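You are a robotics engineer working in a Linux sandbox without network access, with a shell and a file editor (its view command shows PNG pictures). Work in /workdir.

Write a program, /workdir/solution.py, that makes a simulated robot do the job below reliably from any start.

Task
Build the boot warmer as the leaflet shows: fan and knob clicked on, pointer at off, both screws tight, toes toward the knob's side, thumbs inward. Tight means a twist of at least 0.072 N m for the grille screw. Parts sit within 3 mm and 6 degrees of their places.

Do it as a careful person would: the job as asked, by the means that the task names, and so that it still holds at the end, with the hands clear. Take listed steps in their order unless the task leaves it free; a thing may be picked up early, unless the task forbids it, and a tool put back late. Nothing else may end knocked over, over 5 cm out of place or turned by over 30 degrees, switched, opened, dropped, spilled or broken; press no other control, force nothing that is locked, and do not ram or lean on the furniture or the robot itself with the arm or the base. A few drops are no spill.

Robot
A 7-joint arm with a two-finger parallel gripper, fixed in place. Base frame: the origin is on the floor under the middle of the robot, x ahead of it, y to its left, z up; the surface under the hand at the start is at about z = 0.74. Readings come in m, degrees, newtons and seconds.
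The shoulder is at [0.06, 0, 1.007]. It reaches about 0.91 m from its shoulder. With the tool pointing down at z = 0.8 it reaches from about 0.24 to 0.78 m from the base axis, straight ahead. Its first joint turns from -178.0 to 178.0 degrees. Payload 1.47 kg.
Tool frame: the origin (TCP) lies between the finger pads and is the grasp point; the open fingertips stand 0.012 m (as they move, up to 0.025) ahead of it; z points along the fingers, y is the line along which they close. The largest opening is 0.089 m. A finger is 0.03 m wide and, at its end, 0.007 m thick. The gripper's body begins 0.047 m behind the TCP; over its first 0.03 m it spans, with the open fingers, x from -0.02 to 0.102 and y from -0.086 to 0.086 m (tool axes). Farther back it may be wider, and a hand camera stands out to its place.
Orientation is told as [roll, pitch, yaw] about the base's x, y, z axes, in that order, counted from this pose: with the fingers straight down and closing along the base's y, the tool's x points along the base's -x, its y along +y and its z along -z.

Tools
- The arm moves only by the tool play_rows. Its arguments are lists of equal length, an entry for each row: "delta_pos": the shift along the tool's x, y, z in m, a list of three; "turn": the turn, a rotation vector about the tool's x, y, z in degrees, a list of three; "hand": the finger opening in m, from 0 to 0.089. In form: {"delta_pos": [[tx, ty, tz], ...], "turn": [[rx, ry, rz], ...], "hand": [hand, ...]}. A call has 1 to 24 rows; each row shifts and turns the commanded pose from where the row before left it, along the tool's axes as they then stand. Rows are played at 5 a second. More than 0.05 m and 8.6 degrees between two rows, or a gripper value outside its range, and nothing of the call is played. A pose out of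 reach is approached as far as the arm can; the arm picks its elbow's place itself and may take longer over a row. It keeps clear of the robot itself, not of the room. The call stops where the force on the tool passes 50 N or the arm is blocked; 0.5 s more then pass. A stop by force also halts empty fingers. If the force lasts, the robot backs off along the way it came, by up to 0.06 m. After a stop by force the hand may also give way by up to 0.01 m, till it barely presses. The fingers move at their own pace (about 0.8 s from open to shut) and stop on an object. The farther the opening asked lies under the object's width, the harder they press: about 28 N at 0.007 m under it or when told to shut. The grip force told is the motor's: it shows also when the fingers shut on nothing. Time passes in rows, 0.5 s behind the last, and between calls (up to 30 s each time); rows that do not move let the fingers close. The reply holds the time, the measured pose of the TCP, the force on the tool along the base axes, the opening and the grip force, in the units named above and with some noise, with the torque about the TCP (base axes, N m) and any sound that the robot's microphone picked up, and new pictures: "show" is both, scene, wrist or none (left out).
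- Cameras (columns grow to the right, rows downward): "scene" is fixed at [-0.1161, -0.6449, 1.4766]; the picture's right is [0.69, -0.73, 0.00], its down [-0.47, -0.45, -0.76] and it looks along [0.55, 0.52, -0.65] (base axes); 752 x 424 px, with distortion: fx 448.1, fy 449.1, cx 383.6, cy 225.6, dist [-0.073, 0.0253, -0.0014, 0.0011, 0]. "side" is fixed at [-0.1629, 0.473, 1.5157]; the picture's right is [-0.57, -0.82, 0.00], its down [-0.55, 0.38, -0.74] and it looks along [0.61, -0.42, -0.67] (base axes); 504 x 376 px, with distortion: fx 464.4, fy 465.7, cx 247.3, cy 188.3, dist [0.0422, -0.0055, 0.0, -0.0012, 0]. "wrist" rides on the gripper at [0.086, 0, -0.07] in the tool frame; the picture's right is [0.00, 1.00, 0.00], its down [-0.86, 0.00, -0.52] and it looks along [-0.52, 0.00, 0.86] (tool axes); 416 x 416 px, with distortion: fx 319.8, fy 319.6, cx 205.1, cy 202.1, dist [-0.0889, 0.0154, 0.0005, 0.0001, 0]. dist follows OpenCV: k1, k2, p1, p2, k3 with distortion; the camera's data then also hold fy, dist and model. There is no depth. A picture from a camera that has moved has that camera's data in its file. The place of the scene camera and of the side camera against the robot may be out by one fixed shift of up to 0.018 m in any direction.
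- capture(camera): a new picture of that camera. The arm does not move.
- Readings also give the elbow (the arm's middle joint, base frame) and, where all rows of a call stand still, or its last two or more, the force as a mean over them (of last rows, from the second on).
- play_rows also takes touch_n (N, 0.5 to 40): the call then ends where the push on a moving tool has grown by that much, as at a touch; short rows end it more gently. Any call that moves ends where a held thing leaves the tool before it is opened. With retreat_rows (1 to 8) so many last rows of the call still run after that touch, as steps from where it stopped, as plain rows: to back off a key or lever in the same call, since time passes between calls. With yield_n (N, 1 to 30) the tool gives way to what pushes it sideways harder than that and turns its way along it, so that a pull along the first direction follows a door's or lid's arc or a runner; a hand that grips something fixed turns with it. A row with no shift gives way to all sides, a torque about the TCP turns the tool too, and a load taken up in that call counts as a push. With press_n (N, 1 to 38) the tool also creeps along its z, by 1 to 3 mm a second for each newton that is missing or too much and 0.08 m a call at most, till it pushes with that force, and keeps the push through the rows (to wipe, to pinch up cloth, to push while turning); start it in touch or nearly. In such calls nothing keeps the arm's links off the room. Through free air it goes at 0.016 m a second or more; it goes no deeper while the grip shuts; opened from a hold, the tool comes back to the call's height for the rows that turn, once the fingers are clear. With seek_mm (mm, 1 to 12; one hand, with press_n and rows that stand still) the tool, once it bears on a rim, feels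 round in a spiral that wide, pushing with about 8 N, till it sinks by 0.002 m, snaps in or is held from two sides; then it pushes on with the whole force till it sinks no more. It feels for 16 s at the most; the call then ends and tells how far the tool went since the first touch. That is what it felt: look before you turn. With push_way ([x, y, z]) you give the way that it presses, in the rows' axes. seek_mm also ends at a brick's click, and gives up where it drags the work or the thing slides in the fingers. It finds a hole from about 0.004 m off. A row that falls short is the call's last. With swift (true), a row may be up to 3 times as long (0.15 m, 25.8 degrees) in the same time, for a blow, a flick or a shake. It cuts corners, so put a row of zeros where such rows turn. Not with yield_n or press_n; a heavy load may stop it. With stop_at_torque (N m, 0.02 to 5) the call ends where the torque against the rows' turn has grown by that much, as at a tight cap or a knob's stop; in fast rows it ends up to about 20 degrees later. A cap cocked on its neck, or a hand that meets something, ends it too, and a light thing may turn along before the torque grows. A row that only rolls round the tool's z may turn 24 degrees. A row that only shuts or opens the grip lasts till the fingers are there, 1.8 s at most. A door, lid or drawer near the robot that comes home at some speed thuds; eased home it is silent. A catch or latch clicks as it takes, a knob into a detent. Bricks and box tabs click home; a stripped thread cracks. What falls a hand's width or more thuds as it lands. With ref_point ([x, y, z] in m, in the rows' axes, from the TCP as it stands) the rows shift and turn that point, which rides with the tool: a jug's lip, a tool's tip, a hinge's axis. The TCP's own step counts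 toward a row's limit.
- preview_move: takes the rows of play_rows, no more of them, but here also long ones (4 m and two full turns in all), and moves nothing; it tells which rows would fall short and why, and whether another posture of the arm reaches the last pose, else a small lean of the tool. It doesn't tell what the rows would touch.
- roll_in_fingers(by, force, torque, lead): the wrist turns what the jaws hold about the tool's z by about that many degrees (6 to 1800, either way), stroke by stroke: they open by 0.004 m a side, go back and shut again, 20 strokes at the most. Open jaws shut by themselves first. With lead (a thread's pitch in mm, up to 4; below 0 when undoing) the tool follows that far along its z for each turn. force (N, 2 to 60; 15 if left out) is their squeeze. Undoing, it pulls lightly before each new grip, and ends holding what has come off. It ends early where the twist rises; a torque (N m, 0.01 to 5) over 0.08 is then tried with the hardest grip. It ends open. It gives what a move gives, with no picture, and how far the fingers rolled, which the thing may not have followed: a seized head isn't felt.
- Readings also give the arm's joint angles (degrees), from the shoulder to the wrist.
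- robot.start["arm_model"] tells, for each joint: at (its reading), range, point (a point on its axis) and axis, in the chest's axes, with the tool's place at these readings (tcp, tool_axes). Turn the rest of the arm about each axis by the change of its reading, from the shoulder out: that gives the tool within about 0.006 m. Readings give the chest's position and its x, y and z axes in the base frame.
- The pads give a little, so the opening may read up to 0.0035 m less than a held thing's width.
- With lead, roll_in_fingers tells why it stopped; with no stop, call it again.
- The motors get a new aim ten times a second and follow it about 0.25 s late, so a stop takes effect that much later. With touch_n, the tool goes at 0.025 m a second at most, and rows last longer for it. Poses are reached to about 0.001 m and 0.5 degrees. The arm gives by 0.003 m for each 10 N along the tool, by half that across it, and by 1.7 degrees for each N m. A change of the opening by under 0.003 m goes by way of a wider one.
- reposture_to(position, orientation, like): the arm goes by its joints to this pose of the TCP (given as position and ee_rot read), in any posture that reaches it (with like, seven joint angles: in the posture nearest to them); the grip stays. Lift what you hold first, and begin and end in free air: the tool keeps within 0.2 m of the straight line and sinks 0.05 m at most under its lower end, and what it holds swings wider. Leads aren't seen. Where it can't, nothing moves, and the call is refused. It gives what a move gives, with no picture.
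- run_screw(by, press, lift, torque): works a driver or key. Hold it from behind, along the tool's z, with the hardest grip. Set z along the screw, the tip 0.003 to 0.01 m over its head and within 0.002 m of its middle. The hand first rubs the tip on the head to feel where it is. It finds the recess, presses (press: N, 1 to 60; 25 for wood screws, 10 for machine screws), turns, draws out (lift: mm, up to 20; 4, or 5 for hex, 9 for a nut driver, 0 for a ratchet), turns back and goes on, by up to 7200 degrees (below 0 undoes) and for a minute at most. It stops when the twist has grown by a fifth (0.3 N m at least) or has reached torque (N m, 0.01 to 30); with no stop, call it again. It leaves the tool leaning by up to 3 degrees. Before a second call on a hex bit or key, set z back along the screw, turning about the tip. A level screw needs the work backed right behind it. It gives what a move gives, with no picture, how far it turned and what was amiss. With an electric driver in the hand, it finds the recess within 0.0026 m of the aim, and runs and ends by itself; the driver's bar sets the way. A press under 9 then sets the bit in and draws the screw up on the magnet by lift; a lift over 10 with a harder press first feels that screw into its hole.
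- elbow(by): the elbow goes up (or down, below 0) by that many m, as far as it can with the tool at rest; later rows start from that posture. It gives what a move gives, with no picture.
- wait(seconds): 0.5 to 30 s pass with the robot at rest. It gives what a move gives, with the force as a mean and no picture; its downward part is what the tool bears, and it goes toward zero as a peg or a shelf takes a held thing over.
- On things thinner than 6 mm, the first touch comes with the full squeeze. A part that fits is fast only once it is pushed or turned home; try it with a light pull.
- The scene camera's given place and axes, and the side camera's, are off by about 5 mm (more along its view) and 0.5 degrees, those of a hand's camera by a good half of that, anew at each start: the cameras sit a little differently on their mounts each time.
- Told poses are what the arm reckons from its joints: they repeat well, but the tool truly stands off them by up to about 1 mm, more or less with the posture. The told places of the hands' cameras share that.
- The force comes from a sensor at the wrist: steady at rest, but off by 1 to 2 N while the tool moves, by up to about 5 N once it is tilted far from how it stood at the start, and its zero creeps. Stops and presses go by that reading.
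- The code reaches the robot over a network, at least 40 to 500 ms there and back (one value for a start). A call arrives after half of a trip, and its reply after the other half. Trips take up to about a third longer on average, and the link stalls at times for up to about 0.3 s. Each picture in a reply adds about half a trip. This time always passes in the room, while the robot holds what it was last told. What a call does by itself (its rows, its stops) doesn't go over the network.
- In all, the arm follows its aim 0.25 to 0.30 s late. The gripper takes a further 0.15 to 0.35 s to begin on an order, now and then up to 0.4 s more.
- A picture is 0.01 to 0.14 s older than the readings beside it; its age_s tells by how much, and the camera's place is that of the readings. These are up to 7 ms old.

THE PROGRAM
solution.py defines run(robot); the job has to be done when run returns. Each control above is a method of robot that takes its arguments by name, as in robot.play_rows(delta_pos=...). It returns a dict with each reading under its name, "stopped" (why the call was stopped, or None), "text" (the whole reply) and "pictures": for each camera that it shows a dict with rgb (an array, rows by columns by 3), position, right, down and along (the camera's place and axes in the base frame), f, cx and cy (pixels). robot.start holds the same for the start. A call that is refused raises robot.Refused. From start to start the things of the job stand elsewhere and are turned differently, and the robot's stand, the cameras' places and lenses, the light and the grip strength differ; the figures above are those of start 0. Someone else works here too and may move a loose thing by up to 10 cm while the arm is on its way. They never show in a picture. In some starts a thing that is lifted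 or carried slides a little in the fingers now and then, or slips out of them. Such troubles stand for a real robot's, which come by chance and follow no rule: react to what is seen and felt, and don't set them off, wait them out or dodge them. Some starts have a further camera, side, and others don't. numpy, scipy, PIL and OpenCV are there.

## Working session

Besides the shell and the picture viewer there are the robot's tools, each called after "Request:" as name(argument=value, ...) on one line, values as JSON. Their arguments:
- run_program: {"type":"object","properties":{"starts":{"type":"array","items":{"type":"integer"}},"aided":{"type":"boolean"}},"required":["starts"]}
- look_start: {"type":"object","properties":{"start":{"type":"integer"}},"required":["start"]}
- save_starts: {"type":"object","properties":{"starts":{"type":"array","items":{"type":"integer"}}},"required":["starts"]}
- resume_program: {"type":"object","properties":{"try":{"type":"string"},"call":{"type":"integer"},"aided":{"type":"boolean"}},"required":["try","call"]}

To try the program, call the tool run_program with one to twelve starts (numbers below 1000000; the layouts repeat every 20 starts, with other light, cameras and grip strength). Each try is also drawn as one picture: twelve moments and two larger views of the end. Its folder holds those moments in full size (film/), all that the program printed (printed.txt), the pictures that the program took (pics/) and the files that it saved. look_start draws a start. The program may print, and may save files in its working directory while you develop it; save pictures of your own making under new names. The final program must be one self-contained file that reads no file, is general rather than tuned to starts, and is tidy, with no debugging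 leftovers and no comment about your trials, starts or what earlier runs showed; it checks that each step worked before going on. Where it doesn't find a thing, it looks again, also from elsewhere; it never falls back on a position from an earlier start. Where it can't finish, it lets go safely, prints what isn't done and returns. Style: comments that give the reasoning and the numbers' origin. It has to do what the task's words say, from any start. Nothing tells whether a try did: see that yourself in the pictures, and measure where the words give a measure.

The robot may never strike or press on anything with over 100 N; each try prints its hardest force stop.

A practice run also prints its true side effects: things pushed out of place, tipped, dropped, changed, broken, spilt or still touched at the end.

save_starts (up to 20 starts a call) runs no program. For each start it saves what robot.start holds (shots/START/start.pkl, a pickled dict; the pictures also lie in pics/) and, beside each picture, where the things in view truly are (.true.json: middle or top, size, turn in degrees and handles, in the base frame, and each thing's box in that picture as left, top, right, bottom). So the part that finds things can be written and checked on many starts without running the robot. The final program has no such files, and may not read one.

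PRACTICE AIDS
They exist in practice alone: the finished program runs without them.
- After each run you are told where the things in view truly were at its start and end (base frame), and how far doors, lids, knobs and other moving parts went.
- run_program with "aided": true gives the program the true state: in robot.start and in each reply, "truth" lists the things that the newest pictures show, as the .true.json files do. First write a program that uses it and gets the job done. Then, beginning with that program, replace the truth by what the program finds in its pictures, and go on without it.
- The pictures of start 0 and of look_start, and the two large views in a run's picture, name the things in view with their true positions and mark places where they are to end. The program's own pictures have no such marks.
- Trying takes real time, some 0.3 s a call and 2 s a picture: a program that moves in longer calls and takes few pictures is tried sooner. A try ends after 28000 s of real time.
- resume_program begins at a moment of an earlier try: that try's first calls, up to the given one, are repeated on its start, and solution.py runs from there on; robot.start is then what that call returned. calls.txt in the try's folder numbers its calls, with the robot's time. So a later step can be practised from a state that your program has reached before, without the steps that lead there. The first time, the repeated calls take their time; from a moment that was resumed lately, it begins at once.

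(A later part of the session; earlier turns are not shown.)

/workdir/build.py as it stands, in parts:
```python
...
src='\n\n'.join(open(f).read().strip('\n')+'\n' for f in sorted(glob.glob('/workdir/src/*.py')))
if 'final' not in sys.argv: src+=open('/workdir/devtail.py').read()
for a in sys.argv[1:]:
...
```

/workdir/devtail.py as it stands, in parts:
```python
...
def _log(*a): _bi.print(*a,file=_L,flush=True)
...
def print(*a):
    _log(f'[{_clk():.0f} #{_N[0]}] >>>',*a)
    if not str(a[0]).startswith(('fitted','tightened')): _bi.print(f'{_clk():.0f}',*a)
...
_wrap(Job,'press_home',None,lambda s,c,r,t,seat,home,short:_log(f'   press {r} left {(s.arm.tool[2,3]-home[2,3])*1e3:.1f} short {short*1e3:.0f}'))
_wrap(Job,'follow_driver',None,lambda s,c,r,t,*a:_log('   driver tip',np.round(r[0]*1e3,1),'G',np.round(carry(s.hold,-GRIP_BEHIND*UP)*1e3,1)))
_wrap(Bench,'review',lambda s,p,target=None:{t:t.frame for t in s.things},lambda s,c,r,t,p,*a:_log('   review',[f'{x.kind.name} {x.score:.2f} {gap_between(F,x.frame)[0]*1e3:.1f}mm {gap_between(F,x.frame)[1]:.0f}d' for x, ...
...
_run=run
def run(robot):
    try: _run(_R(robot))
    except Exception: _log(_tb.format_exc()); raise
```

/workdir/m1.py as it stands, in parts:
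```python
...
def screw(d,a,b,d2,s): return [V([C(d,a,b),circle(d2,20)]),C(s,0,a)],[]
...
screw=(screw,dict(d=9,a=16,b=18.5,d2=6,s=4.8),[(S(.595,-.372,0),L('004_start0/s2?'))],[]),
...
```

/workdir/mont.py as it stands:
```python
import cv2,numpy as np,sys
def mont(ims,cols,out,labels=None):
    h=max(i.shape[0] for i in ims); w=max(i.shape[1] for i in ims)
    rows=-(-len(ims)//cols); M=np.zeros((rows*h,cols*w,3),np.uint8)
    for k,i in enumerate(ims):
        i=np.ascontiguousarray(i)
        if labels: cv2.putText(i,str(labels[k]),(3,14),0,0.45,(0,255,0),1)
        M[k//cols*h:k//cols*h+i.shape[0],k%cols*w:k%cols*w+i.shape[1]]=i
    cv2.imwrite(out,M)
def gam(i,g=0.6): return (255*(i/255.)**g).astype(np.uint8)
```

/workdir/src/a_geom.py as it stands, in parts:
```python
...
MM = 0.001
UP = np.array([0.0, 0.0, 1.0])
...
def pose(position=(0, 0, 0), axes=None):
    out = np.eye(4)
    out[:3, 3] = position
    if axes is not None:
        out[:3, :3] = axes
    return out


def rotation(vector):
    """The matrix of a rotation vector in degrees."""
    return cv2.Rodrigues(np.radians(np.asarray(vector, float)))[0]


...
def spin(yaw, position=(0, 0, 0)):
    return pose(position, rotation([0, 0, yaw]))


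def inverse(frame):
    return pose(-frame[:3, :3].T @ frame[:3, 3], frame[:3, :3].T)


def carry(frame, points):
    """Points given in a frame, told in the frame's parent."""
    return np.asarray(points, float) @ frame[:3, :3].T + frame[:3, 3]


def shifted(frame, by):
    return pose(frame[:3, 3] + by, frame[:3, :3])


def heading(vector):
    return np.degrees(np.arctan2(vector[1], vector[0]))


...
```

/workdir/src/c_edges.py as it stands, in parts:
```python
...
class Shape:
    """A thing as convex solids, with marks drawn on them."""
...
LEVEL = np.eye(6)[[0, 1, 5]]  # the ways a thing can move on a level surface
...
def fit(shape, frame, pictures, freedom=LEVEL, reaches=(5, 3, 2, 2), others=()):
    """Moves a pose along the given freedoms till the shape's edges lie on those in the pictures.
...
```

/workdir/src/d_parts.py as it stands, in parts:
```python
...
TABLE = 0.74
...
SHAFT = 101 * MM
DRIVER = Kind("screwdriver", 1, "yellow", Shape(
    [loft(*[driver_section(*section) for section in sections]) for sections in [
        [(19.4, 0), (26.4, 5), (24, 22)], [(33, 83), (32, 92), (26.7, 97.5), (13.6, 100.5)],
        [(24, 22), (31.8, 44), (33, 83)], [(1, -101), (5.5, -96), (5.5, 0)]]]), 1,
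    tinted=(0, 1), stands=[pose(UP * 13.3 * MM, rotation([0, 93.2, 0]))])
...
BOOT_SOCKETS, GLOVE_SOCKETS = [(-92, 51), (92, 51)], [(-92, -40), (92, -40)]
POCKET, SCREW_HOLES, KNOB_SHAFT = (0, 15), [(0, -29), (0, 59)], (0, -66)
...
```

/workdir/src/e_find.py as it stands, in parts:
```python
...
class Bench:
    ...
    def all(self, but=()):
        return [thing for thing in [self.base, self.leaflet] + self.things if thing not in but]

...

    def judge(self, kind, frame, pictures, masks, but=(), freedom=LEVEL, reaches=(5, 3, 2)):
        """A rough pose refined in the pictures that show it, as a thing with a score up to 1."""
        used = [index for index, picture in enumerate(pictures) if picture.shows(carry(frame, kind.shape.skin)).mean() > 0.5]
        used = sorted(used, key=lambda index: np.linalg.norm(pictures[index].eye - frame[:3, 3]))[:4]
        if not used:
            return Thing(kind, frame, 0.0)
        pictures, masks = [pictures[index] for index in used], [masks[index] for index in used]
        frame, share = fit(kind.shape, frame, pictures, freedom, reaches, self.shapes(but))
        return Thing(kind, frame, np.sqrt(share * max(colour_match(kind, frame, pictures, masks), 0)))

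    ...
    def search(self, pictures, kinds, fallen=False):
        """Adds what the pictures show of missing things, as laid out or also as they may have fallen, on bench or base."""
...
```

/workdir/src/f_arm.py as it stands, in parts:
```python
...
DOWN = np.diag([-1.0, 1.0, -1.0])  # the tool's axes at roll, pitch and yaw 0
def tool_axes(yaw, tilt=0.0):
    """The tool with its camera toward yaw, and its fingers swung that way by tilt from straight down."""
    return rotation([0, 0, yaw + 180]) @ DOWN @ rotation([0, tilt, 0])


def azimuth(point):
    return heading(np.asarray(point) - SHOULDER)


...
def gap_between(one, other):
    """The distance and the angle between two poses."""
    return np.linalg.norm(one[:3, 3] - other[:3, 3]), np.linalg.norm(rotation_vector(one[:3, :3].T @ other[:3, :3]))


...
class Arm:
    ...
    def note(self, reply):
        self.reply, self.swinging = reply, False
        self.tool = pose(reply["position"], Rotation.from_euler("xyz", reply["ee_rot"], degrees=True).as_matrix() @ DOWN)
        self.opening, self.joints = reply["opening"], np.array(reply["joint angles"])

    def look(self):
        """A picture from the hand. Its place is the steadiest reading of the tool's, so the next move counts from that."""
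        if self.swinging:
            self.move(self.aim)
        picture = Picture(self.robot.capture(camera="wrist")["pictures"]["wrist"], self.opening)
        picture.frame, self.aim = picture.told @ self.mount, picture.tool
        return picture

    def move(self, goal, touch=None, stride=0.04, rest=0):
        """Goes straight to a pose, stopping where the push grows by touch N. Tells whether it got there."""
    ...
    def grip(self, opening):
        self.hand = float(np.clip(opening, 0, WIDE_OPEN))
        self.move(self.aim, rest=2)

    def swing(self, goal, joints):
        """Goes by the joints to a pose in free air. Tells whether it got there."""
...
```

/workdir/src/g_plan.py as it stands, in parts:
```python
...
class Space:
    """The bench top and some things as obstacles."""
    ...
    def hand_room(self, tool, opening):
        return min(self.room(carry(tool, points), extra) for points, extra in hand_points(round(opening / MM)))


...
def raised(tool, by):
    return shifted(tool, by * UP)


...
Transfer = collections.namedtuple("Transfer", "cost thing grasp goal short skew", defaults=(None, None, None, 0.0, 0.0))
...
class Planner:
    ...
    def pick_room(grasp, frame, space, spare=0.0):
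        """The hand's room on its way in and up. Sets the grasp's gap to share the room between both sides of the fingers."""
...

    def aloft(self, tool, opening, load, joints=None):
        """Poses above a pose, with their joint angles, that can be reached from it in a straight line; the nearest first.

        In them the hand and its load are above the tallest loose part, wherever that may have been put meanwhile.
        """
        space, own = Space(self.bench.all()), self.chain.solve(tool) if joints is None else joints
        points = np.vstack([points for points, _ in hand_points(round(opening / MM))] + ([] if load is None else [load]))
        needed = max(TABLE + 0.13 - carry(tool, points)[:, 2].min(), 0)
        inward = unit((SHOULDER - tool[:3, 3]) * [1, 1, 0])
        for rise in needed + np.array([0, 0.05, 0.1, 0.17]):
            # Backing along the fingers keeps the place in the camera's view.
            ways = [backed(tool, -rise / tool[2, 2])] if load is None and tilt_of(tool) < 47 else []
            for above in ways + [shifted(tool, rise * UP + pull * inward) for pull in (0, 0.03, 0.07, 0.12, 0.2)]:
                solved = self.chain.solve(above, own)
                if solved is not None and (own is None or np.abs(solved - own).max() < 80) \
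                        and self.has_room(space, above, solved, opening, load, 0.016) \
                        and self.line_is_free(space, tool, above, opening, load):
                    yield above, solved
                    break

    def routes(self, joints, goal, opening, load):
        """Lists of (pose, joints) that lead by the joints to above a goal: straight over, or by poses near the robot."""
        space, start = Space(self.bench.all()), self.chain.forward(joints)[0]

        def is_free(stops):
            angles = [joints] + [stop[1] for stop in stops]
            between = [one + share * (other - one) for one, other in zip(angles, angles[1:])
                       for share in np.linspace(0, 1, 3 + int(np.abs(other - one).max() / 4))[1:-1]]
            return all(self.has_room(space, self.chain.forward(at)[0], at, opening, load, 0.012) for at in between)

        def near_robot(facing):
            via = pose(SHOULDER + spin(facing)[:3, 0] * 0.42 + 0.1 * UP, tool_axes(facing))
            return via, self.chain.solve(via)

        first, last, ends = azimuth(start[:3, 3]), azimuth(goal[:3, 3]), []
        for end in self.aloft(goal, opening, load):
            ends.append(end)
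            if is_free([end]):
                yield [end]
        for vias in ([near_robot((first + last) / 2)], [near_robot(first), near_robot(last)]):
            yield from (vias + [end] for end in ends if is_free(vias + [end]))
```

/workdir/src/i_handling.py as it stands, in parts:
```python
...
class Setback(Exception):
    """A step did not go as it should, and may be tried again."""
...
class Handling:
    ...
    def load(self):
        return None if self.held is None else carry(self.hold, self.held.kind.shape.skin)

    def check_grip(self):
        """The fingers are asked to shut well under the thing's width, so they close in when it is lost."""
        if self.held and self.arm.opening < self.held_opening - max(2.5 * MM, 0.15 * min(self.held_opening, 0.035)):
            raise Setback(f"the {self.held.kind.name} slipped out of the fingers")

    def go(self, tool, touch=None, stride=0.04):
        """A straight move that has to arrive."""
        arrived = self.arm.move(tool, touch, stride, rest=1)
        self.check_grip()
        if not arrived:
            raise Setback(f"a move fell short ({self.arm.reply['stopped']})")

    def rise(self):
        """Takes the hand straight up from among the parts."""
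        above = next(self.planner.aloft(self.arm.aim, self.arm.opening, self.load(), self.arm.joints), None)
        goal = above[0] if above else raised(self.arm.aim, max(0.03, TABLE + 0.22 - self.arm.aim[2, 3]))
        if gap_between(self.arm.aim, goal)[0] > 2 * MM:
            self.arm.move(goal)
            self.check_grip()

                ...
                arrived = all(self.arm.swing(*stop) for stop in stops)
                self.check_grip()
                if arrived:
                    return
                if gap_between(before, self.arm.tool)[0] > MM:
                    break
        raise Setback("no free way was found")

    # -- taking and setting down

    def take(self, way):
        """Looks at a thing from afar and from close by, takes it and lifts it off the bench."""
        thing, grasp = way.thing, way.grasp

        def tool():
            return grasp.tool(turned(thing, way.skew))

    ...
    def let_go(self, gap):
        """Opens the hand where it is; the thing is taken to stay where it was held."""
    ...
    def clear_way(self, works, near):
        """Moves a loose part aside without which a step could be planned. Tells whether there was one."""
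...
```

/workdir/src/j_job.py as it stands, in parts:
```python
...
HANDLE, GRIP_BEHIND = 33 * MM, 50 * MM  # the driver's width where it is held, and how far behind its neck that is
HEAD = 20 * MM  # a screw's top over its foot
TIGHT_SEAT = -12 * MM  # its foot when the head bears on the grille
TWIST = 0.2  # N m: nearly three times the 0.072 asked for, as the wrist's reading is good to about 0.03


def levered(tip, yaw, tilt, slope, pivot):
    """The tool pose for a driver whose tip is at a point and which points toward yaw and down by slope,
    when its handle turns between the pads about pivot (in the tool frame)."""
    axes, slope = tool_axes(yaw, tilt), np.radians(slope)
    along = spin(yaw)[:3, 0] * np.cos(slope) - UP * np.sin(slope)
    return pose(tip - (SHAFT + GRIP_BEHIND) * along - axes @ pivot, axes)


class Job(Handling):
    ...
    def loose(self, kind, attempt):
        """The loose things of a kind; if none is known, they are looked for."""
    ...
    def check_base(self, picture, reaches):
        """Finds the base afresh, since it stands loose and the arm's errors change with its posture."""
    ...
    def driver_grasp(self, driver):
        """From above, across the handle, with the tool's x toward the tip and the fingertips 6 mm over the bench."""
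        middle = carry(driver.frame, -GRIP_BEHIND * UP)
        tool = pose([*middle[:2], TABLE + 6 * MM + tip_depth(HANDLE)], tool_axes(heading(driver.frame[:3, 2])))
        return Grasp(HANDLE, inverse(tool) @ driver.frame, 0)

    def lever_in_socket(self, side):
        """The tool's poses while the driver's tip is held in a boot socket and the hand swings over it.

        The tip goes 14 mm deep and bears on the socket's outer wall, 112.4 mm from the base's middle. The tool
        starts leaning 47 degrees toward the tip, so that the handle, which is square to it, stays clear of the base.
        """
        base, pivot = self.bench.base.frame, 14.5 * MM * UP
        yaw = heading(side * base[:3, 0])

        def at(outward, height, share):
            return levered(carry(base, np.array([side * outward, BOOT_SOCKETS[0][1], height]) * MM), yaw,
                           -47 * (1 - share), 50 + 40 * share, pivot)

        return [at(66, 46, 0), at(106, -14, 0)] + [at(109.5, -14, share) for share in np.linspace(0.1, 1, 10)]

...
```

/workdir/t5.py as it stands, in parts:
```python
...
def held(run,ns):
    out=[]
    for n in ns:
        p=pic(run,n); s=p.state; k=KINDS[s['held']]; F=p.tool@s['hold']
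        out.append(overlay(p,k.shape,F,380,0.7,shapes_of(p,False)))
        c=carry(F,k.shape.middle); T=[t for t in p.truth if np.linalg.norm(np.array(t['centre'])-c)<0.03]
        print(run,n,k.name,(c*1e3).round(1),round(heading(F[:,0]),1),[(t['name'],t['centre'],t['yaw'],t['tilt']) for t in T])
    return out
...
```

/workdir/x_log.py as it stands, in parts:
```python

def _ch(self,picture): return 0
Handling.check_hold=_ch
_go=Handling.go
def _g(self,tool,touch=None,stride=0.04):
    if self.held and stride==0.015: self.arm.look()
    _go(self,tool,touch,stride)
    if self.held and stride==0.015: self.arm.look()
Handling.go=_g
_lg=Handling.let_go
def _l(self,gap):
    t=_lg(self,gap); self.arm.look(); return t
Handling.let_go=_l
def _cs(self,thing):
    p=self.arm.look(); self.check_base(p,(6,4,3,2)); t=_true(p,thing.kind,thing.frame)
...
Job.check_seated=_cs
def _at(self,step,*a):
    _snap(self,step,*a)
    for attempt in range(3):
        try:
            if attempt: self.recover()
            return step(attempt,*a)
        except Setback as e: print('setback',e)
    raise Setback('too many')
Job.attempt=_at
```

```bash
cd /workdir; python3 - <<'E'
def sub(f,a,b,n=1):
    s=open(f).read(); assert s.count(a)>=1,(f,a); open(f,'w').write(s.replace(a,b) if n==0 else s.replace(a,b,n))
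sub('src/e_find.py','''    def judge(self, kind, frame, pictures, masks, but=(), freedom=LEVEL, reaches=(5, 3, 2)):
        """A rough pose refined in the pictures that show it, as a thing with a score up to 1."""
''','''    def judge(self, kind, frame, pictures, masks, but=(), reaches=(5, 3, 2)):
        """A rough pose refined in the pictures that show it, as a thing with a score up to 1."""
        freedom = LEVEL[:2] if kind.turns == 0 and abs(frame[2, 2]) > 0.99 else LEVEL
''')
sub('src/g_plan.py','def aloft(self, tool, opening, load, joints=None):','def aloft(self, tool, opening, load, joints=None, extra=0.0):')
sub('src/g_plan.py','needed = max(TABLE + 0.13 - carry','needed = max(TABLE + 0.13 + extra - carry')
sub('src/g_plan.py','def routes(self, joints, goal, opening, load):','def routes(self, joints, goal, opening, load, extra):')
sub('src/g_plan.py','for end in self.aloft(goal, opening, load):','for end in self.aloft(goal, opening, load, extra=extra):')
s=open('src/i_handling.py').read()
a=s.index('    def rise(self):'); b=s.index('    # -- taking and setting down')
s=s[:a]+'''    def rise(self, extra=0.0):
        """Takes the hand straight up from among the parts."""
        above = next(self.planner.aloft(self.arm.aim, self.arm.opening, self.load(), self.arm.joints, extra), None)
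        goal = above[0] if above else raised(self.arm.aim, max(0.03, TABLE + 0.22 - self.arm.aim[2, 3]))
        if gap_between(self.arm.aim, goal)[0] > 2 * MM:
            self.arm.move(goal)
            self.check_grip()

    def travel(self, goal):
        """Goes up and over to a pose from which the way to a goal is straight and free.

        The robot makes its own check of such a way; where it refuses, higher ways are tried.
        """
        for extra in (0, 0.06, 0.13, 0.2):
            self.rise(extra)
            for stops in itertools.islice(self.planner.routes(self.arm.joints, goal, self.arm.opening, self.load(), extra), 4):
                before = self.arm.tool
                arrived = all(self.arm.swing(*stop) for stop in stops)
                self.check_grip()
                if arrived:
                    return
                if gap_between(before, self.arm.tool)[0] > MM:
                    break
        raise Setback("no free way was found")

'''+s[b:]
open('src/i_handling.py','w').write(s)

s=open('src/j_job.py').read()
a=s.index('    def lever_in_socket'); b=s.index('def run(robot)')
s=s[:a]+'''    def in_socket(self, outward, height, share):
        """The tool's pose with the driver's tip at a boot socket, so far outward and so high (mm), and a share of the
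        way from square to the fingers to along them.

        At first the tool leans 47 degrees toward the tip, so that the handle stays clear of the base.
        """
        base = self.bench.base.frame
        tip = carry(base, np.array([-outward, BOOT_SOCKETS[0][1], height]) * MM)
        return levered(tip, heading(-base[:3, 0]), -47 * (1 - share), 50 + 40 * share, 14.5 * MM * UP)

    def lay_down(self, home, pivot):
        """The tool's poses while the driver's tip rests on the bench and the handle is lowered."""
        tip, yaw = [*carry(home, SHAFT * UP)[:2], TABLE + MM], heading(home[:3, 2])
        return [levered(tip, yaw, 45 * (1 - share), 45 - 38 * share, pivot) for share in np.linspace(0, 1, 11)]

    def driver_has_room(self, driver, ignore=()):
        space, grasp = Space(self.bench.all(but=[driver, *ignore])), self.driver_grasp(driver)
        poses = self.lay_down(driver.frame, 20 * MM * UP) + [self.in_socket(110, -14, share) for share in np.linspace(0, 1, 11)]
        return self.planner.pick_room(grasp, driver.frame, space) > MM and all(space.hand_room(tool, HANDLE) > 3 * MM for tool in poses)

    def follow_driver(self):
        """Fits the held driver's handle in a new picture; its steel is too faint. Gives its lean from the fingers."""
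        picture = self.arm.look()
        x, y, z = np.pad(picture.tool[:3, :3].T, [(0, 0), (0, 3)])
        frame, share = fit(DRIVER_HANDLE, picture.tool @ self.hold, [picture], np.array([x, z, np.roll(y, 3)]), (20, 15, 10, 6, 4, 3, 2))
        if share < 0.15:
            raise Setback("the screwdriver was not seen in the hand")
        self.hold = inverse(picture.tool) @ frame
        self.check_base(picture, (10, 6, 4, 3, 2))
        return np.degrees(np.arctan2(self.hold[0, 2], self.hold[2, 2]))

    def take_driver(self, attempt):
        driver = self.loose(DRIVER, attempt)[0]
        if not self.driver_has_room(driver):
            self.clear_way(lambda ignore: self.driver_has_room(driver, ignore), [driver.frame, self.bench.base.frame])
        grasp = self.driver_grasp(driver)
        if self.planner.pick_room(grasp, driver.frame, Space(self.bench.all(but=[driver]))) < MM:
            raise Setback("the hand has no room at the screwdriver")
        self.take(Transfer(0, driver, grasp))
        self.homes.setdefault(DRIVER, driver.frame)
        self.arm.grip(0)
        self.held_opening = self.arm.opening

    def set_driver_straight(self):
        """Levers the driver round between the pads till it points along the fingers.

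        Its tip goes into a boot socket, whose walls are 71.6 and 112.4 mm from the base's middle, and the hand swings
        over it. It always ends against the outer wall, so the tip is then known to a millimetre.
        """
        def share_of(lean):
            return np.clip(1 - lean / 87, 0, 1)

        first = share_of(np.degrees(np.arctan2(self.hold[0, 2], self.hold[2, 2])))
        self.travel(self.in_socket(92, 46, first))
        first = share_of(self.follow_driver())

        def tip_at(outward, height):
            tool = self.in_socket(outward, height, first)
            return shifted(tool, carry(self.bench.base.frame, np.array([-outward, BOOT_SOCKETS[0][1], height]) * MM)
                           - carry(tool @ self.hold, SHAFT * UP))

        slant = 1 - first
        self.go(tip_at(92 - 26 * slant, 46))
        self.go(tip_at(92 + 14 * slant, -16), touch=4)
        if first > 0.9:
            self.go(self.in_socket(66, -14, 1), touch=5)
        for share in np.linspace(first, 1, 2 + int(9 * slant))[1:]:
            self.go(self.in_socket(109.5, -14, share))
        self.hold = pose([TIP_SPRING, 0, GRIP_BEHIND + carry(self.hold, -GRIP_BEHIND * UP)[2] + 4.5 * MM * slant])
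        self.go(self.in_socket(98, -14, 1))
        self.go(raised(self.arm.aim, 0.05))

    def drive(self, seat):
        """Runs a screw down with the upright driver till the wrist reads the twist, twice in a row."""
        def over(height):
            point = carry(self.bench.base.frame, [*seat.frame[:2, 3], height])
            axes = tool_axes(azimuth(point))
            return pose(point - axes @ carry(self.hold, SHAFT * UP), axes)

        self.travel(over(0.04))
        self.go(over(0.04))
        self.check_base(self.arm.look(), (6, 4, 3, 2))
        self.go(over(0.024))
        if self.arm.move(over(0), touch=2, stride=3 * MM):
            raise Setback("the screwdriver did not meet the screw's head")
        self.go(raised(self.arm.aim, 6 * MM))
        tight = 0
        for _ in range(10):
            self.arm.note(self.robot.run_screw(by=3000, press=8, lift=4, torque=TWIST))
            self.arm.aim, reply = self.arm.tool, self.arm.reply
            self.check_grip()
            tight = tight + 1 if "twist" in str(reply["stopped"]) else 0
            if tight > 1 and reply["turned"] < 90 or reply["stopped"] and not tight:
                break
        # The driver has leant over a little meanwhile; its tip is at the screw.
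        tip = carry(inverse(self.arm.tool) @ self.bench.base.frame, [*seat.frame[:2, 3], TIGHT_HEAD - 2 * MM])
        axes = rotation([0, np.degrees(tip[0] / (SHAFT + GRIP_BEHIND)), 0])
        self.hold = pose(tip - SHAFT * axes[:, 2], axes)
        self.go(raised(self.arm.aim, 0.02))
        if tight < 2:
            raise Setback(f"a screw did not come tight ({reply['stopped']})")

    def put_driver_back(self):
        pivot = carry(self.hold, -GRIP_BEHIND * UP)
        first, *arc = self.lay_down(self.homes[DRIVER], pivot)
        self.travel(raised(first, 0.02))
        self.go(raised(first, 0.02))
        self.arm.move(raised(first, -6 * MM), touch=1.5, stride=3 * MM)
        for tool in arc:
            self.go(tool)
        self.arm.move(raised(self.arm.aim, -0.012), touch=3, stride=3 * MM)
        self.let_go(6 * MM).frame = self.homes[DRIVER]
        self.rise()

    def recover(self):
        """The driver is kept in the hand after a setback, unless it has been lost."""
        if self.held and self.held.kind is DRIVER and self.grips():
            self.rise()
        else:
            super().recover()

    def tighten_screws(self, attempt):
        if self.loose_screws and not self.held:
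            self.take_driver(attempt)
        while self.loose_screws:
            self.set_driver_straight()
            self.drive(self.loose_screws[0])
            self.loose_screws.pop(0)
            print("tightened: screw")
        self.put_driver_back()


'''+s[b:]
s=s.replace('''HEAD = 20 * MM  # a screw's top over its foot
TIGHT_SEAT = -12 * MM  # its foot when the head bears on the grille
TWIST = 0.2  # N m: nearly three times the 0.072 asked for, as the wrist's reading is good to about 0.03
''','''DRIVER_HANDLE = Shape(DRIVER.shape.solids[:3])
TIP_SPRING = 1.3 * MM  # pads and wrist let the tip spring back so far when it is no longer pushed
TIGHT_HEAD = 8 * MM  # a screw's top over the base when its head bears on the grille
TWIST = 0.2  # N m: nearly three times the 0.072 asked for, as the wrist's reading is good to about 0.03
''')
open('src/j_job.py','w').write(s)
sub('src/i_handling.py','''    def check_grip(self):
        """The fingers are asked to shut well under the thing's width, so they close in when it is lost."""
        if self.held and self.arm.opening < self.held_opening - max(2.5 * MM, 0.15 * min(self.held_opening, 0.035)):
''','''    def grips(self):
        """The fingers are asked to shut well under the thing's width, so they close in when it is lost."""
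        return self.arm.opening > self.held_opening - max(2.5 * MM, 0.15 * min(self.held_opening, 0.035))

    def check_grip(self):
        if self.held and not self.grips():
''')
sub('devtail.py',"_log('   driver tip',np.round(r[0]*1e3,1),","_log('   driver lean',round(r,1),'tip',np.round(carry(s.hold,SHAFT*UP)*1e3,1),")
sub('x_log.py','range(3)','range(5)')
E
cat >> x_log.py <<'E'
_dr=Job.drive
def _drv(self,seat):
    try: _dr(self,seat)
    finally: _log('   after drive tip',np.round(carry(self.hold,SHAFT*UP)*1e3,1))
Job.drive=_drv
E
python3 build.py x_log.py
```

```text
2062 lines
```

Request:
run_program(starts=[1,2,3,5], aided=true)

```text
start 1: the program ran to its end; ended at 930 s after 474 calls; force stops 0; side effects: none; picture: runs/032_start1/film.png
truly, at the start (base frame, m): filter pad middle [0.456, -0.486, 0.748], turned 171.0 degrees; fan grille middle [0.545, -0.372, 0.752], turned -159.0 degrees; scent pod middle [0.568, 0.234, 0.758], turned -99.0 degrees; boot tube middle [0.406, 0.411, 0.795], turned -77.0 degrees; drip collar middle [0.383, 0.318, 0.746], turned -9.0 degrees; boot nozzle middle [0.782, 0.162, 0.77], turned -40.0 degrees; glove tube middle [0.679, 0.347, 0.772], turned 98.0 degrees; glove nozzle middle [0.384, -0.238, 0.775], turned 72.0 degrees; scent pod middle [0.377, 0.229, 0.758], turned 172.0 degrees; boot tube middle [0.534, 0.129, 0.795], turned -161.0 degrees; drip collar middle [0.351, 0.164, 0.746], turned 12.0 degrees; boot nozzle middle [0.642, 0.143, 0.77], turned 87.0 degrees; glove tube middle [0.585, 0.317, 0.772], turned -46.0 degrees; glove nozzle middle [0.645, -0.379, 0.775], turned 133.0 degrees; fan wheel middle [0.366, -0.418, 0.752], turned -11.0 degrees; grille screw middle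 [0.52, -0.244, 0.75], turned 87.0 degrees
truly, at the end (base frame, m): filter pad middle [0.53, -0.05, 0.795], turned 90.0 degrees; fan grille middle [0.53, -0.05, 0.807], turned -90.0 degrees; scent pod middle [0.565, -0.143, 0.782], turned -90.0 degrees; boot tube middle [0.406, 0.411, 0.795], turned -77.0 degrees; drip collar middle [0.383, 0.318, 0.746], turned -9.0 degrees; boot nozzle middle [0.782, 0.162, 0.77], turned -40.0 degrees; glove tube middle [0.679, 0.347, 0.772], turned 98.0 degrees; glove nozzle middle [0.384, -0.238, 0.775], turned 72.0 degrees; scent pod middle [0.566, 0.042, 0.782], turned 89.0 degrees; boot tube middle [0.565, 0.042, 0.831], turned 90.0 degrees; drip collar middle [0.351, 0.164, 0.746], turned 12.0 degrees; boot nozzle middle [0.642, 0.143, 0.77], turned 87.0 degrees; glove tube middle [0.585, 0.317, 0.772], turned -46.0 degrees; glove nozzle middle [0.645, -0.379, 0.775], turned 133.0 degrees; fan wheel middle [0.529, -0.05, 0.772], turned -60.0 degrees; timer knob middle [0.449, -0.05, 0.805], turned -91.0 degrees
519 setback a screw did not come tight (the bit has found no recess)
811 setback the boot tube was not where it had been
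858 setback the boot tube was not where it had been
876 setback the boot tube was not where it had been
894 setback the boot tube was not where it had been
912 setback the boot tube was not where it had been
930 setback the boot tube was not where it had been
930 not done: too many

start 2: the program ran to its end; ended at 393 s after 271 calls; force stops 0; side effects: bd driver is still touched; picture: runs/032_start2/film.png
truly, at the start (base frame, m): filter pad middle [0.715, -0.072, 0.748], turned 75.0 degrees; fan grille middle [0.563, 0.199, 0.752], turned -50.0 degrees; scent pod middle [0.049, 0.446, 0.758], turned -93.0 degrees; boot tube middle [0.278, 0.648, 0.795], turned -152.0 degrees; drip collar middle [0.227, 0.57, 0.746], turned 144.0 degrees; boot nozzle middle [0.029, 0.545, 0.77], turned -101.0 degrees; glove tube middle [0.007, 0.642, 0.772], turned 151.0 degrees; glove nozzle middle [0.717, 0.214, 0.775], turned 155.0 degrees; scent pod middle [0.335, 0.539, 0.758], turned 151.0 degrees; boot tube middle [0.361, 0.602, 0.795], turned 67.0 degrees; drip collar middle [0.087, 0.647, 0.746], turned 152.0 degrees; boot nozzle middle [0.123, 0.492, 0.77], turned 110.0 degrees; glove tube middle [0.28, 0.73, 0.772], turned 65.0 degrees; glove nozzle middle [0.637, 0.28, 0.775], turned 175.0 degrees; fan wheel middle [0.402, 0.112, 0.752], turned -57.0 degrees; grille screw middle [0.535, 0.065, 0.75], turned -71.0 degrees
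truly, at the end (base frame, m): filter pad middle [0.444, 0.374, 0.795], turned 44.0 degrees; fan grille middle [0.445, 0.374, 0.807], turned -47.0 degrees; scent pod middle [0.049, 0.446, 0.758], turned -93.0 degrees; boot tube middle [0.278, 0.648, 0.795], turned -152.0 degrees; drip collar middle [0.227, 0.57, 0.746], turned 144.0 degrees; boot nozzle middle [0.029, 0.545, 0.77], turned -101.0 degrees; glove tube middle [0.007, 0.642, 0.772], turned 151.0 degrees; glove nozzle middle [0.717, 0.214, 0.775], turned 155.0 degrees; scent pod middle [0.335, 0.539, 0.758], turned 151.0 degrees; boot tube middle [0.361, 0.602, 0.795], turned 67.0 degrees; drip collar middle [0.087, 0.647, 0.746], turned 152.0 degrees; boot nozzle middle [0.123, 0.492, 0.77], turned 110.0 degrees; glove tube middle [0.28, 0.73, 0.772], turned 65.0 degrees; glove nozzle middle [0.637, 0.28, 0.775], turned 175.0 degrees; fan wheel middle [0.445, 0.374, 0.772], turned -105.0 degrees; grille screw middle [0.414, 0.343, 0.797], turned 176.0 degrees
166 setback the fingers did not close on the grille as they should
180 setback the grille was not where it had been
363 setback a screw did not come tight (the bit has found no recess)
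374 setback a move fell short (stopped in row 1: the force on the tool changed by as much as was asked; the commanded pose now lies on the row's line, as far along as the tool got)
380 setback a move fell short (stopped in row 1: the force on the tool changed by as much as was asked; the commanded pose now lies on the row's line, as far along as the tool got)
386 setback a move fell short (stopped in row 1: the force on the tool changed by as much as was asked; the commanded pose now lies on the row's line, as far along as the tool got)
393 setback a move fell short (stopped in row 1: the force on the tool changed by as much as was asked; the commanded pose now lies on the row's line, as far along as the tool got)
393 not done: too many

start 3: the program ran to its end; ended at 1280 s after 657 calls; force stops 0; side effects: none; picture: runs/032_start3/film.png
truly, at the start (base frame, m): filter pad middle [0.548, -0.13, 0.748], turned -169.0 degrees; fan grille middle [0.689, -0.313, 0.752], turned -85.0 degrees; scent pod middle [0.373, 0.272, 0.758], turned 170.0 degrees; boot tube middle [0.726, 0.295, 0.795], turned -167.0 degrees; drip collar middle [0.405, 0.507, 0.746], turned 64.0 degrees; boot nozzle middle [0.466, 0.307, 0.77], turned 170.0 degrees; glove tube middle [0.395, 0.356, 0.772], turned -158.0 degrees; glove nozzle middle [0.351, -0.086, 0.775], turned 159.0 degrees; scent pod middle [0.305, 0.361, 0.758], turned -77.0 degrees; boot tube middle [0.508, 0.466, 0.795], turned -139.0 degrees; drip collar middle [0.633, 0.484, 0.746], turned -13.0 degrees; boot nozzle middle [0.586, 0.354, 0.77], turned 99.0 degrees; glove tube middle [0.659, 0.258, 0.772], turned 120.0 degrees; glove nozzle middle [0.401, -0.327, 0.775], turned -32.0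 degrees; fan wheel middle [0.638, -0.117, 0.752], turned -71.0 degrees; grille screw middle [0.457, -0.109, 0.75], turned -69.0 degrees
truly, at the end (base frame, m): filter pad middle [0.528, 0.099, 0.795], turned 90.0 degrees; fan grille middle [0.529, 0.1, 0.807], turned -90.0 degrees; scent pod middle [0.565, 0.007, 0.782], turned 90.0 degrees; boot tube middle [0.564, 0.008, 0.831], turned 90.0 degrees; drip collar middle [0.564, 0.192, 0.801], turned 90.0 degrees; boot nozzle middle [0.547, 0.008, 0.897], turned -90.0 degrees; glove tube middle [0.474, 0.191, 0.805], turned -90.0 degrees; glove nozzle middle [0.473, 0.185, 0.857], turned -90.0 degrees; scent pod middle [0.564, 0.192, 0.782], turned -90.0 degrees; boot tube middle [0.565, 0.191, 0.831], turned 90.0 degrees; drip collar middle [0.564, 0.007, 0.801], turned -90.0 degrees; boot nozzle middle [0.549, 0.192, 0.897], turned -90.0 degrees; glove tube middle [0.473, 0.008, 0.805], turned -90.0 degrees; glove nozzle middle [0.473, 0.013, 0.857], turned 90.0 degrees; fan wheel middle [0.528, 0.1, 0.772], turned -120.0 degrees; grille screw middle [0.572, 0.1, 0.793], turned 169.0 degrees
378 setback a screw did not come tight (the bit has found no recess)
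514 setback a screw did not come tight (the bit has found no recess)

start 5: the program ran to its end; ended at 253 s after 196 calls; force stops 0; side effects: none; picture: runs/032_start5/film.png
truly, at the start (base frame, m): filter pad middle [0.569, -0.297, 0.748], turned 1.0 degrees; fan grille middle [0.461, -0.312, 0.752], turned -96.0 degrees; scent pod middle [0.331, -0.253, 0.758], turned -24.0 degrees; boot tube middle [0.658, 0.135, 0.795], turned -40.0 degrees; drip collar middle [0.452, 0.121, 0.746], turned -102.0 degrees; boot nozzle middle [0.672, -0.101, 0.77], turned -166.0 degrees; glove tube middle [0.545, 0.126, 0.772], turned 55.0 degrees; glove nozzle middle [0.548, -0.639, 0.775], turned -38.0 degrees; scent pod middle [0.342, 0.057, 0.758], turned -60.0 degrees; boot tube middle [0.435, 0.38, 0.795], turned 176.0 degrees; drip collar middle [0.419, 0.247, 0.746], turned 67.0 degrees; boot nozzle middle [0.503, 0.229, 0.77], turned 180.0 degrees; glove tube middle [0.315, 0.154, 0.772], turned 29.0 degrees; glove nozzle middle [0.586, -0.494, 0.775], turned -24.0 degrees; fan wheel middle [0.342, -0.506, 0.752], turned 29.0 degrees; grille screw middle [0.621, -0.382, 0.75], turned -36.0 degrees
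truly, at the end (base frame, m): filter pad middle [0.529, -0.1, 0.795], turned -90.0 degrees; fan grille middle [0.53, -0.1, 0.807], turned -90.0 degrees; scent pod middle [0.331, -0.253, 0.758], turned -24.0 degrees; boot tube middle [0.658, 0.135, 0.795], turned -40.0 degrees; drip collar middle [0.452, 0.121, 0.746], turned -102.0 degrees; boot nozzle middle [0.672, -0.101, 0.77], turned -166.0 degrees; glove tube middle [0.545, 0.126, 0.772], turned 55.0 degrees; glove nozzle middle [0.548, -0.639, 0.775], turned -38.0 degrees; scent pod middle [0.342, 0.057, 0.758], turned -60.0 degrees; boot tube middle [0.435, 0.38, 0.795], turned 176.0 degrees; drip collar middle [0.419, 0.247, 0.746], turned 67.0 degrees; boot nozzle middle [0.503, 0.229, 0.77], turned 180.0 degrees; glove tube middle [0.315, 0.154, 0.772], turned 29.0 degrees; glove nozzle middle [0.586, -0.494, 0.775], turned -24.0 degrees; fan wheel middle [0.529, -0.1, 0.772], turned 0.0 degrees; grille screw middle [0.485, -0.1, 0.798], turned 53.0 degrees
222 setback the screw was not where it had been
253 setback the hand has no room at the screwdriver
253 setback the hand has no room at the screwdriver
253 setback the hand has no room at the screwdriver
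253 setback the hand has no room at the screwdriver
253 setback the hand has no room at the screwdriver
253 not done: too many
```

View /workdir/runs/032_start3/film.png

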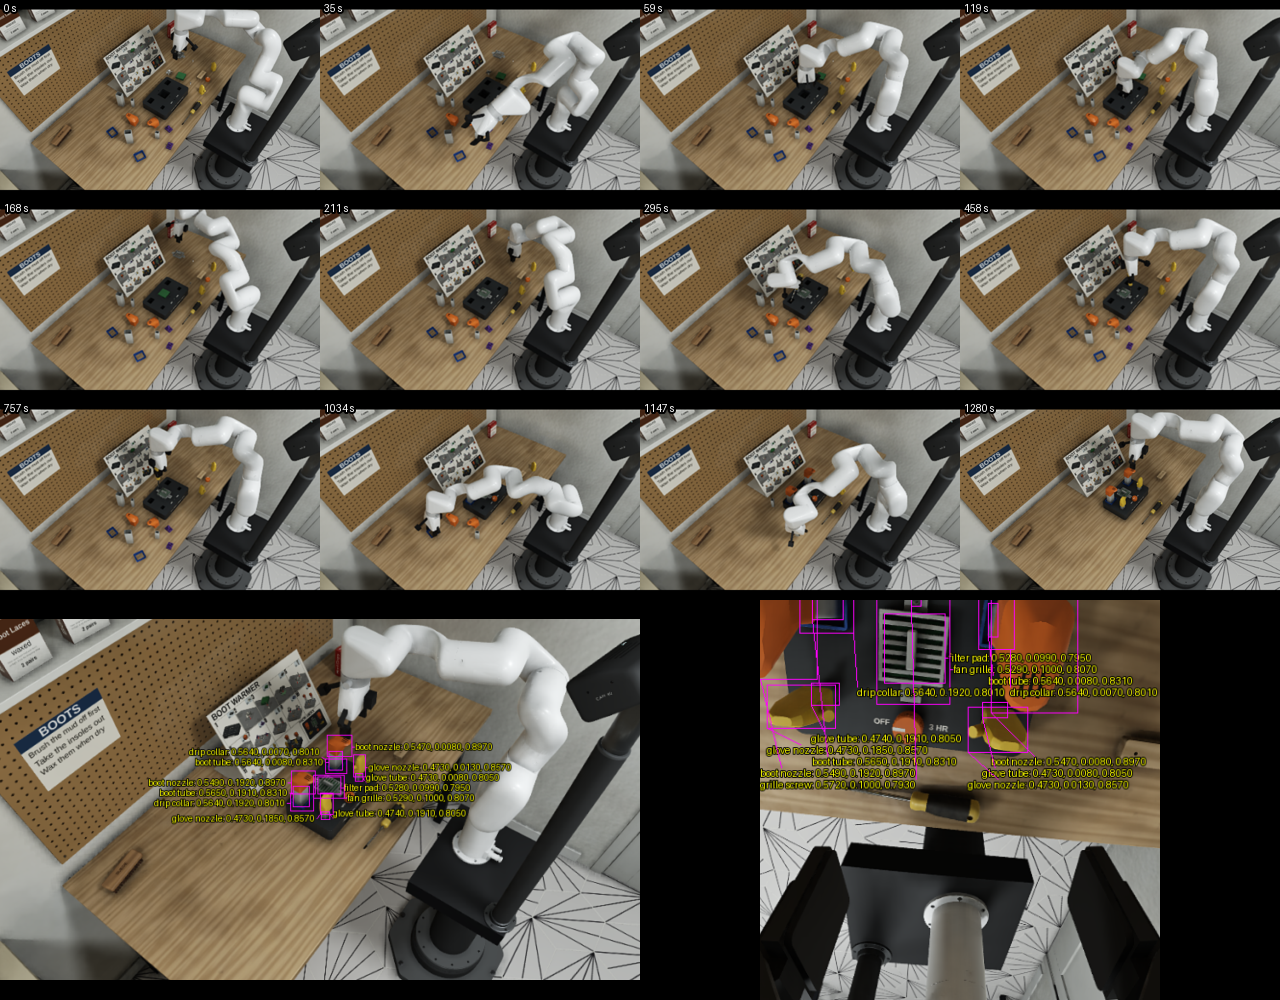

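```bash
cd /workdir; for s in 1 2 3; do echo == $s; grep -E "driver lean|after drive|run_|tightened" runs/032_start$s/log.txt | sed 's/^ *//; s/F\[.*op/op/; s/, /,/g' | cut -c1-170; done
```

```text
== 1
driver lean 87.1 tip [152.1   0.   21. ] G [ 1.3  0.  13.3]
#227 run_  t342 p[0.4829,-0.0509,0.9853] [0.3,0.6,33.7] op31.6/26.2 q7 139 ['turned: 483.0']
#228 run_  t392 p[0.482,-0.0506,0.9822] [0.2,0.8,49.8] op31.6/26.1 q7 123 ['turned: 1001.0']
#229 run_  t436 p[0.4839,-0.0506,0.9763] [0.2,1.6,154.3] opped: the twist has grown']
#230 run_  t443 p[0.4847,-0.0506,0.9763] [0.4,1.3,144.4] opped: the twist has grown']
after drive tip [ -4.7  -2.  175.2]
[444 #231] >>> tightened: screw
driver lean -9.6 tip [-15.8  -2.  161.5] G [ 9.4 -2.  12.6]
#249 run_  t518 p[0.5712,-0.0511,0.9834] [-0.3,0.8,-123.8] opped: the bit has found no recess']
after drive tip [ -0.6   1.3 182.4]
driver lean -5.5 tip [ -9.9   1.3 167.7] G [ 4.4  1.3 17.4]
#268 run_  t596 p[0.5709,-0.0501,0.9823] [0.5,0.1,39.7] op31.6/25.7 q7 133 ['turned: 908.0']
#269 run_  t644 p[0.5707,-0.051,0.9812] [0.4,0.3,55.6] op31.6/25.9 q7 117 ['turned: 820.0']
#270 run_  t666 p[0.5722,-0.0495,0.9754] [0.2,0.6,69.6] opped: the twist has grown']
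#271 run_  t680 p[0.5733,-0.0498,0.9753] [0.2,0.3,-124.7] opped: the twist has grown']
after drive tip [ -1.4  -1.3 174.3]
[681 #272] >>> tightened: screw
== 2
driver lean 87.9 tip [152.6  -0.   18.2] G [ 1.7 -0.  12.7]
#246 run_  t362 p[0.4102,0.3543,0.9803] [-0.1,3.2,90.5] opped: the bit has found no recess']
after drive tip [  1.4  -2.7 179.7]
driver lean -19.0 tip [-29.5  -2.7 151.3] G [19.8 -2.7  8.6]
driver lean -18.3 tip [-27.   -2.7 150.5] G [20.4 -2.7  7.1]
driver lean -18.4 tip [-27.2  -2.7 150.4] G [20.3 -2.7  7.1]
driver lean -18.3 tip [-27.1  -2.7 150.5] G [20.4 -2.7  7.2]
== 3
driver lean 86.8 tip [151.5   0.   22.1] G [ 0.7 -0.  13.6]
#228 run_  t377 p[0.4813,0.099,0.9816] [-0.3,0.0,65.2] opped: the bit has found no recess']
after drive tip [ -1.7  -2.1 180.6]
driver lean -4.8 tip [ -3.6  -2.1 169.8] G [ 8.9 -2.1 19.3]
#247 run_  t458 p[0.4826,0.0982,0.9792] [0.4,0.3,46.8] op31.6/25.4 q7 145 ['turned: 351.0']
#248 run_  t513 p[0.484,0.0981,0.9729] [-0.3,0.0,87.9] opped: the bit has found no recess']
after drive tip [-1.400e+00  1.000e-01  1.719e+02]
driver lean 1.1 tip [3.200e+00 1.000e-01 1.687e+02] G [ 0.2  0.1 17.7]
#267 run_  t558 p[0.4836,0.1006,0.9707] [0.0,0.6,118.0] opped: the twist has grown']
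#268 run_  t570 p[0.4866,0.0999,0.9705] [-0.4,0.4,-71.2] opped: the twist has grown']
after drive tip [ -1.   -0.7 169.5]
[571 #269] >>> tightened: screw
driver lean -2.7 tip [ -4.3  -0.7 162.3] G [ 2.9 -0.7 11.5]
#287 run_  t654 p[0.571,0.0992,0.9747] [0.4,0.1,51.8] op31.6/25.3 q7 138 ['turned: 481.0']
#288 run_  t707 p[0.5715,0.0999,0.9725] [0.4,0.7,67.6] op31.6/24.8 q7 123 ['turned: 971.0']
#289 run_  t758 p[0.5698,0.0997,0.9709] [0.2,0.7,83.6] op31.6/25.3 q7 107 ['turned: 970.0']
#290 run_  t770 p[0.5703,0.1,0.9661] [-0.2,0.8,87.3] opped: the twist has grown']
#291 run_  t786 p[0.5727,0.1002,0.9661] [0.2,0.2,-102.0] opped: the twist has grown']
after drive tip [ -1.5  -1.1 165.1]
[787 #292] >>> tightened: screw
```

```bash
cd /workdir; python3 - <<'E'
from lib import *
import re
for s in (1,2,3):
    L=open(f'runs/032_start{s}/log.txt').read().split('\n'); prev=None; base=None
    def P(l):
        m=re.search(r'p(\[.*?\]) (\[.*?\])',l); return pose(eval(m[1]),Rotation.from_euler('xyz',eval(m[2]),degrees=True).as_matrix()@DOWN)
    for i,l in enumerate(L):
        m=re.search(r'base .*\((.*),(.*),(.*);(.*)\)',l)
        if m: base=spin(float(m[4]),np.array([float(m[k]) for k in (1,2,3)])*MM)
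        if ' run_' in l:
            def rel(T):
                q=carry(inverse(base)@T,[0,0,T[2,3]-0.806])*1e3; h=min(SCREW_HOLES,key=lambda h:abs(h[1]-q[1])); c=carry(inverse(base),T[:3,3])*1e3
                return f'axis@head {np.round(q[:2]-h,1)} G {np.round(c[:2]-h,1)} z {T[2,3]*1e3:.1f} yaw {heading((inverse(base)@T)[:,0]):.0f}'
            if ' run_' not in L[i-1]: print(s,'  touch',rel(P(L[i-2])),L[i-2].split('F')[1][:18])
            print(s,'     ->',rel(P(l)),l.split('q7')[1][-70:])
E
grep -n "picture" runs/032_start3/log.txt | sed -n 62,72p | tr '\n' ' '; grep -n "run_" runs/032_start3/log.txt | cut -c1-20 | tr '\n' ' '
```

```text
1   touch axis@head [0.3 0.5] G [-0.2 -0.7] z 982.7 yaw 83 [0.7, -0.6, -1.1] 
1      -> axis@head [ 1.6 -3.8] G [ 1.3 -1.7] z 985.3 yaw -56  139 ['turned: 483.0']
1      -> axis@head [ 2.5 -4.7] G [ 1.  -2.6] z 982.2 yaw -40  123 ['turned: 1001.0']
1      -> axis@head [3.7 3.3] G [ 1.  -0.7] z 976.3 yaw 64  20 ['turned: 623.0', 'stopped: the twist has grown']
1      -> axis@head [4.3 2.5] G [1.  0.1] z 976.3 yaw 54  30 ['turned: 4.0', 'stopped: the twist has grown']
1   touch axis@head [ 0.1 -2.4] G [-0.2 -2.4] z 981.4 yaw 85 [0.3, -1.0, -0.7] 
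1      -> axis@head [-1.1 -0.8] G [ 1.5 -1.4] z 983.4 yaw 146  -63 ['turned: 0.0', 'stopped: the bit has found no recess']
1   touch axis@head [ 0.  -1.6] G [ 0.2 -2.8] z 981.2 yaw 84 [0.5, -0.5, 0.2] T
1      -> axis@head [-0.6 -2.7] G [ 0.4 -1.5] z 982.3 yaw -50  133 ['turned: 908.0']
1      -> axis@head [ 1.4 -3.2] G [ 1.3 -1.7] z 981.2 yaw -34  117 ['turned: 820.0']
1      -> axis@head [ 1.3 -1.4] G [-0.2 -0.2] z 975.4 yaw -21  104 ['turned: 349.0', 'stopped: the twist has grown']
1      -> axis@head [-0.3  1.9] G [0.1 0.9] z 975.3 yaw 145  -61 ['turned: 4.0', 'stopped: the twist has grown']
2   touch axis@head [ 0.2 -0.7] G [-0.1 -1. ] z 985.7 yaw 89 [0.0, 0.5, -0.1] T
2      -> axis@head [-3.1 -0.7] G [-10.3   5.9] z 980.3 yaw -45  138 ['turned: 51.0', 'stopped: the bit has found no recess']
3   touch axis@head [ 0.5 -1.3] G [ 0.2 -1.1] z 984.8 yaw 103 [0.2, 0.2, -0.4] T
3      -> axis@head [ 0.6 -2.6] G [ 0.3 -3.4] z 981.6 yaw -25  127 ['turned: 616.0', 'stopped: the bit has found no recess']
3   touch axis@head [ 0.4 -1.5] G [ 0.4 -1.5] z 979.0 yaw 103 [0.2, 0.2, 0.3] Tz
3      -> axis@head [ 1.1 -3.7] G [ 1.3 -2.2] z 979.2 yaw -43  145 ['turned: 351.0']
3      -> axis@head [1.4 0.1] G [ 1.4 -0.8] z 972.9 yaw -2  104 ['turned: 505.0', 'stopped: the bit has found no recess']
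3   touch axis@head [ 0.8 -1.7] G [ 1.1 -1.6] z 973.1 yaw 103 [-0.7, 0.4, 0.4] T
3      -> axis@head [ 0.4 -0.3] G [-1.1 -1.1] z 970.7 yaw 28  76 ['turned: 62.0', 'stopped: the twist has grown']
3      -> axis@head [-1.2  0.4] G [-0.5  1.9] z 970.5 yaw -161  -96 ['turned: 4.0', 'stopped: the twist has grown']
3   touch axis@head [ 0.8 -0.3] G [-0.1 -1.7] z 971.5 yaw 101 [0.9, 0.2, -1.5] T
3      -> axis@head [-0.3 -2.1] G [ 0.2 -1. ] z 974.7 yaw -38  138 ['turned: 481.0']
3      -> axis@head [ 0.9 -2.3] G [-0.5 -0.5] z 972.5 yaw -22  123 ['turned: 971.0']
3      -> axis@head [ 1.6 -3. ] G [-0.3 -2.2] z 970.9 yaw -6  107 ['turned: 970.0']
3      -> axis@head [ 1.7 -1.2] G [-0.6 -1.7] z 966.1 yaw -2  104 ['turned: 225.0', 'stopped: the twist has grown']
3      -> axis@head [-1.2  1.4] G [-0.8  0.7] z 966.1 yaw 168  -66 ['turned: 4.0', 'stopped: the twist has grown']
281:      picture 62 286:      picture 63 305:      picture 64 317:      picture 65 329:      picture 66 342:      picture 67 354:      picture 68 367:      picture 69 379:      picture 70 409:      picture 71 416:      picture 72 310:      #228 run_  334:      #247 run_  335:      #248 run_  359:      #267 run_  360:      #268 run_  384:      #287 run_  385:      #288 run_  386:      #289 run_  387:      #290 run_  388:      #291 run_  
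```

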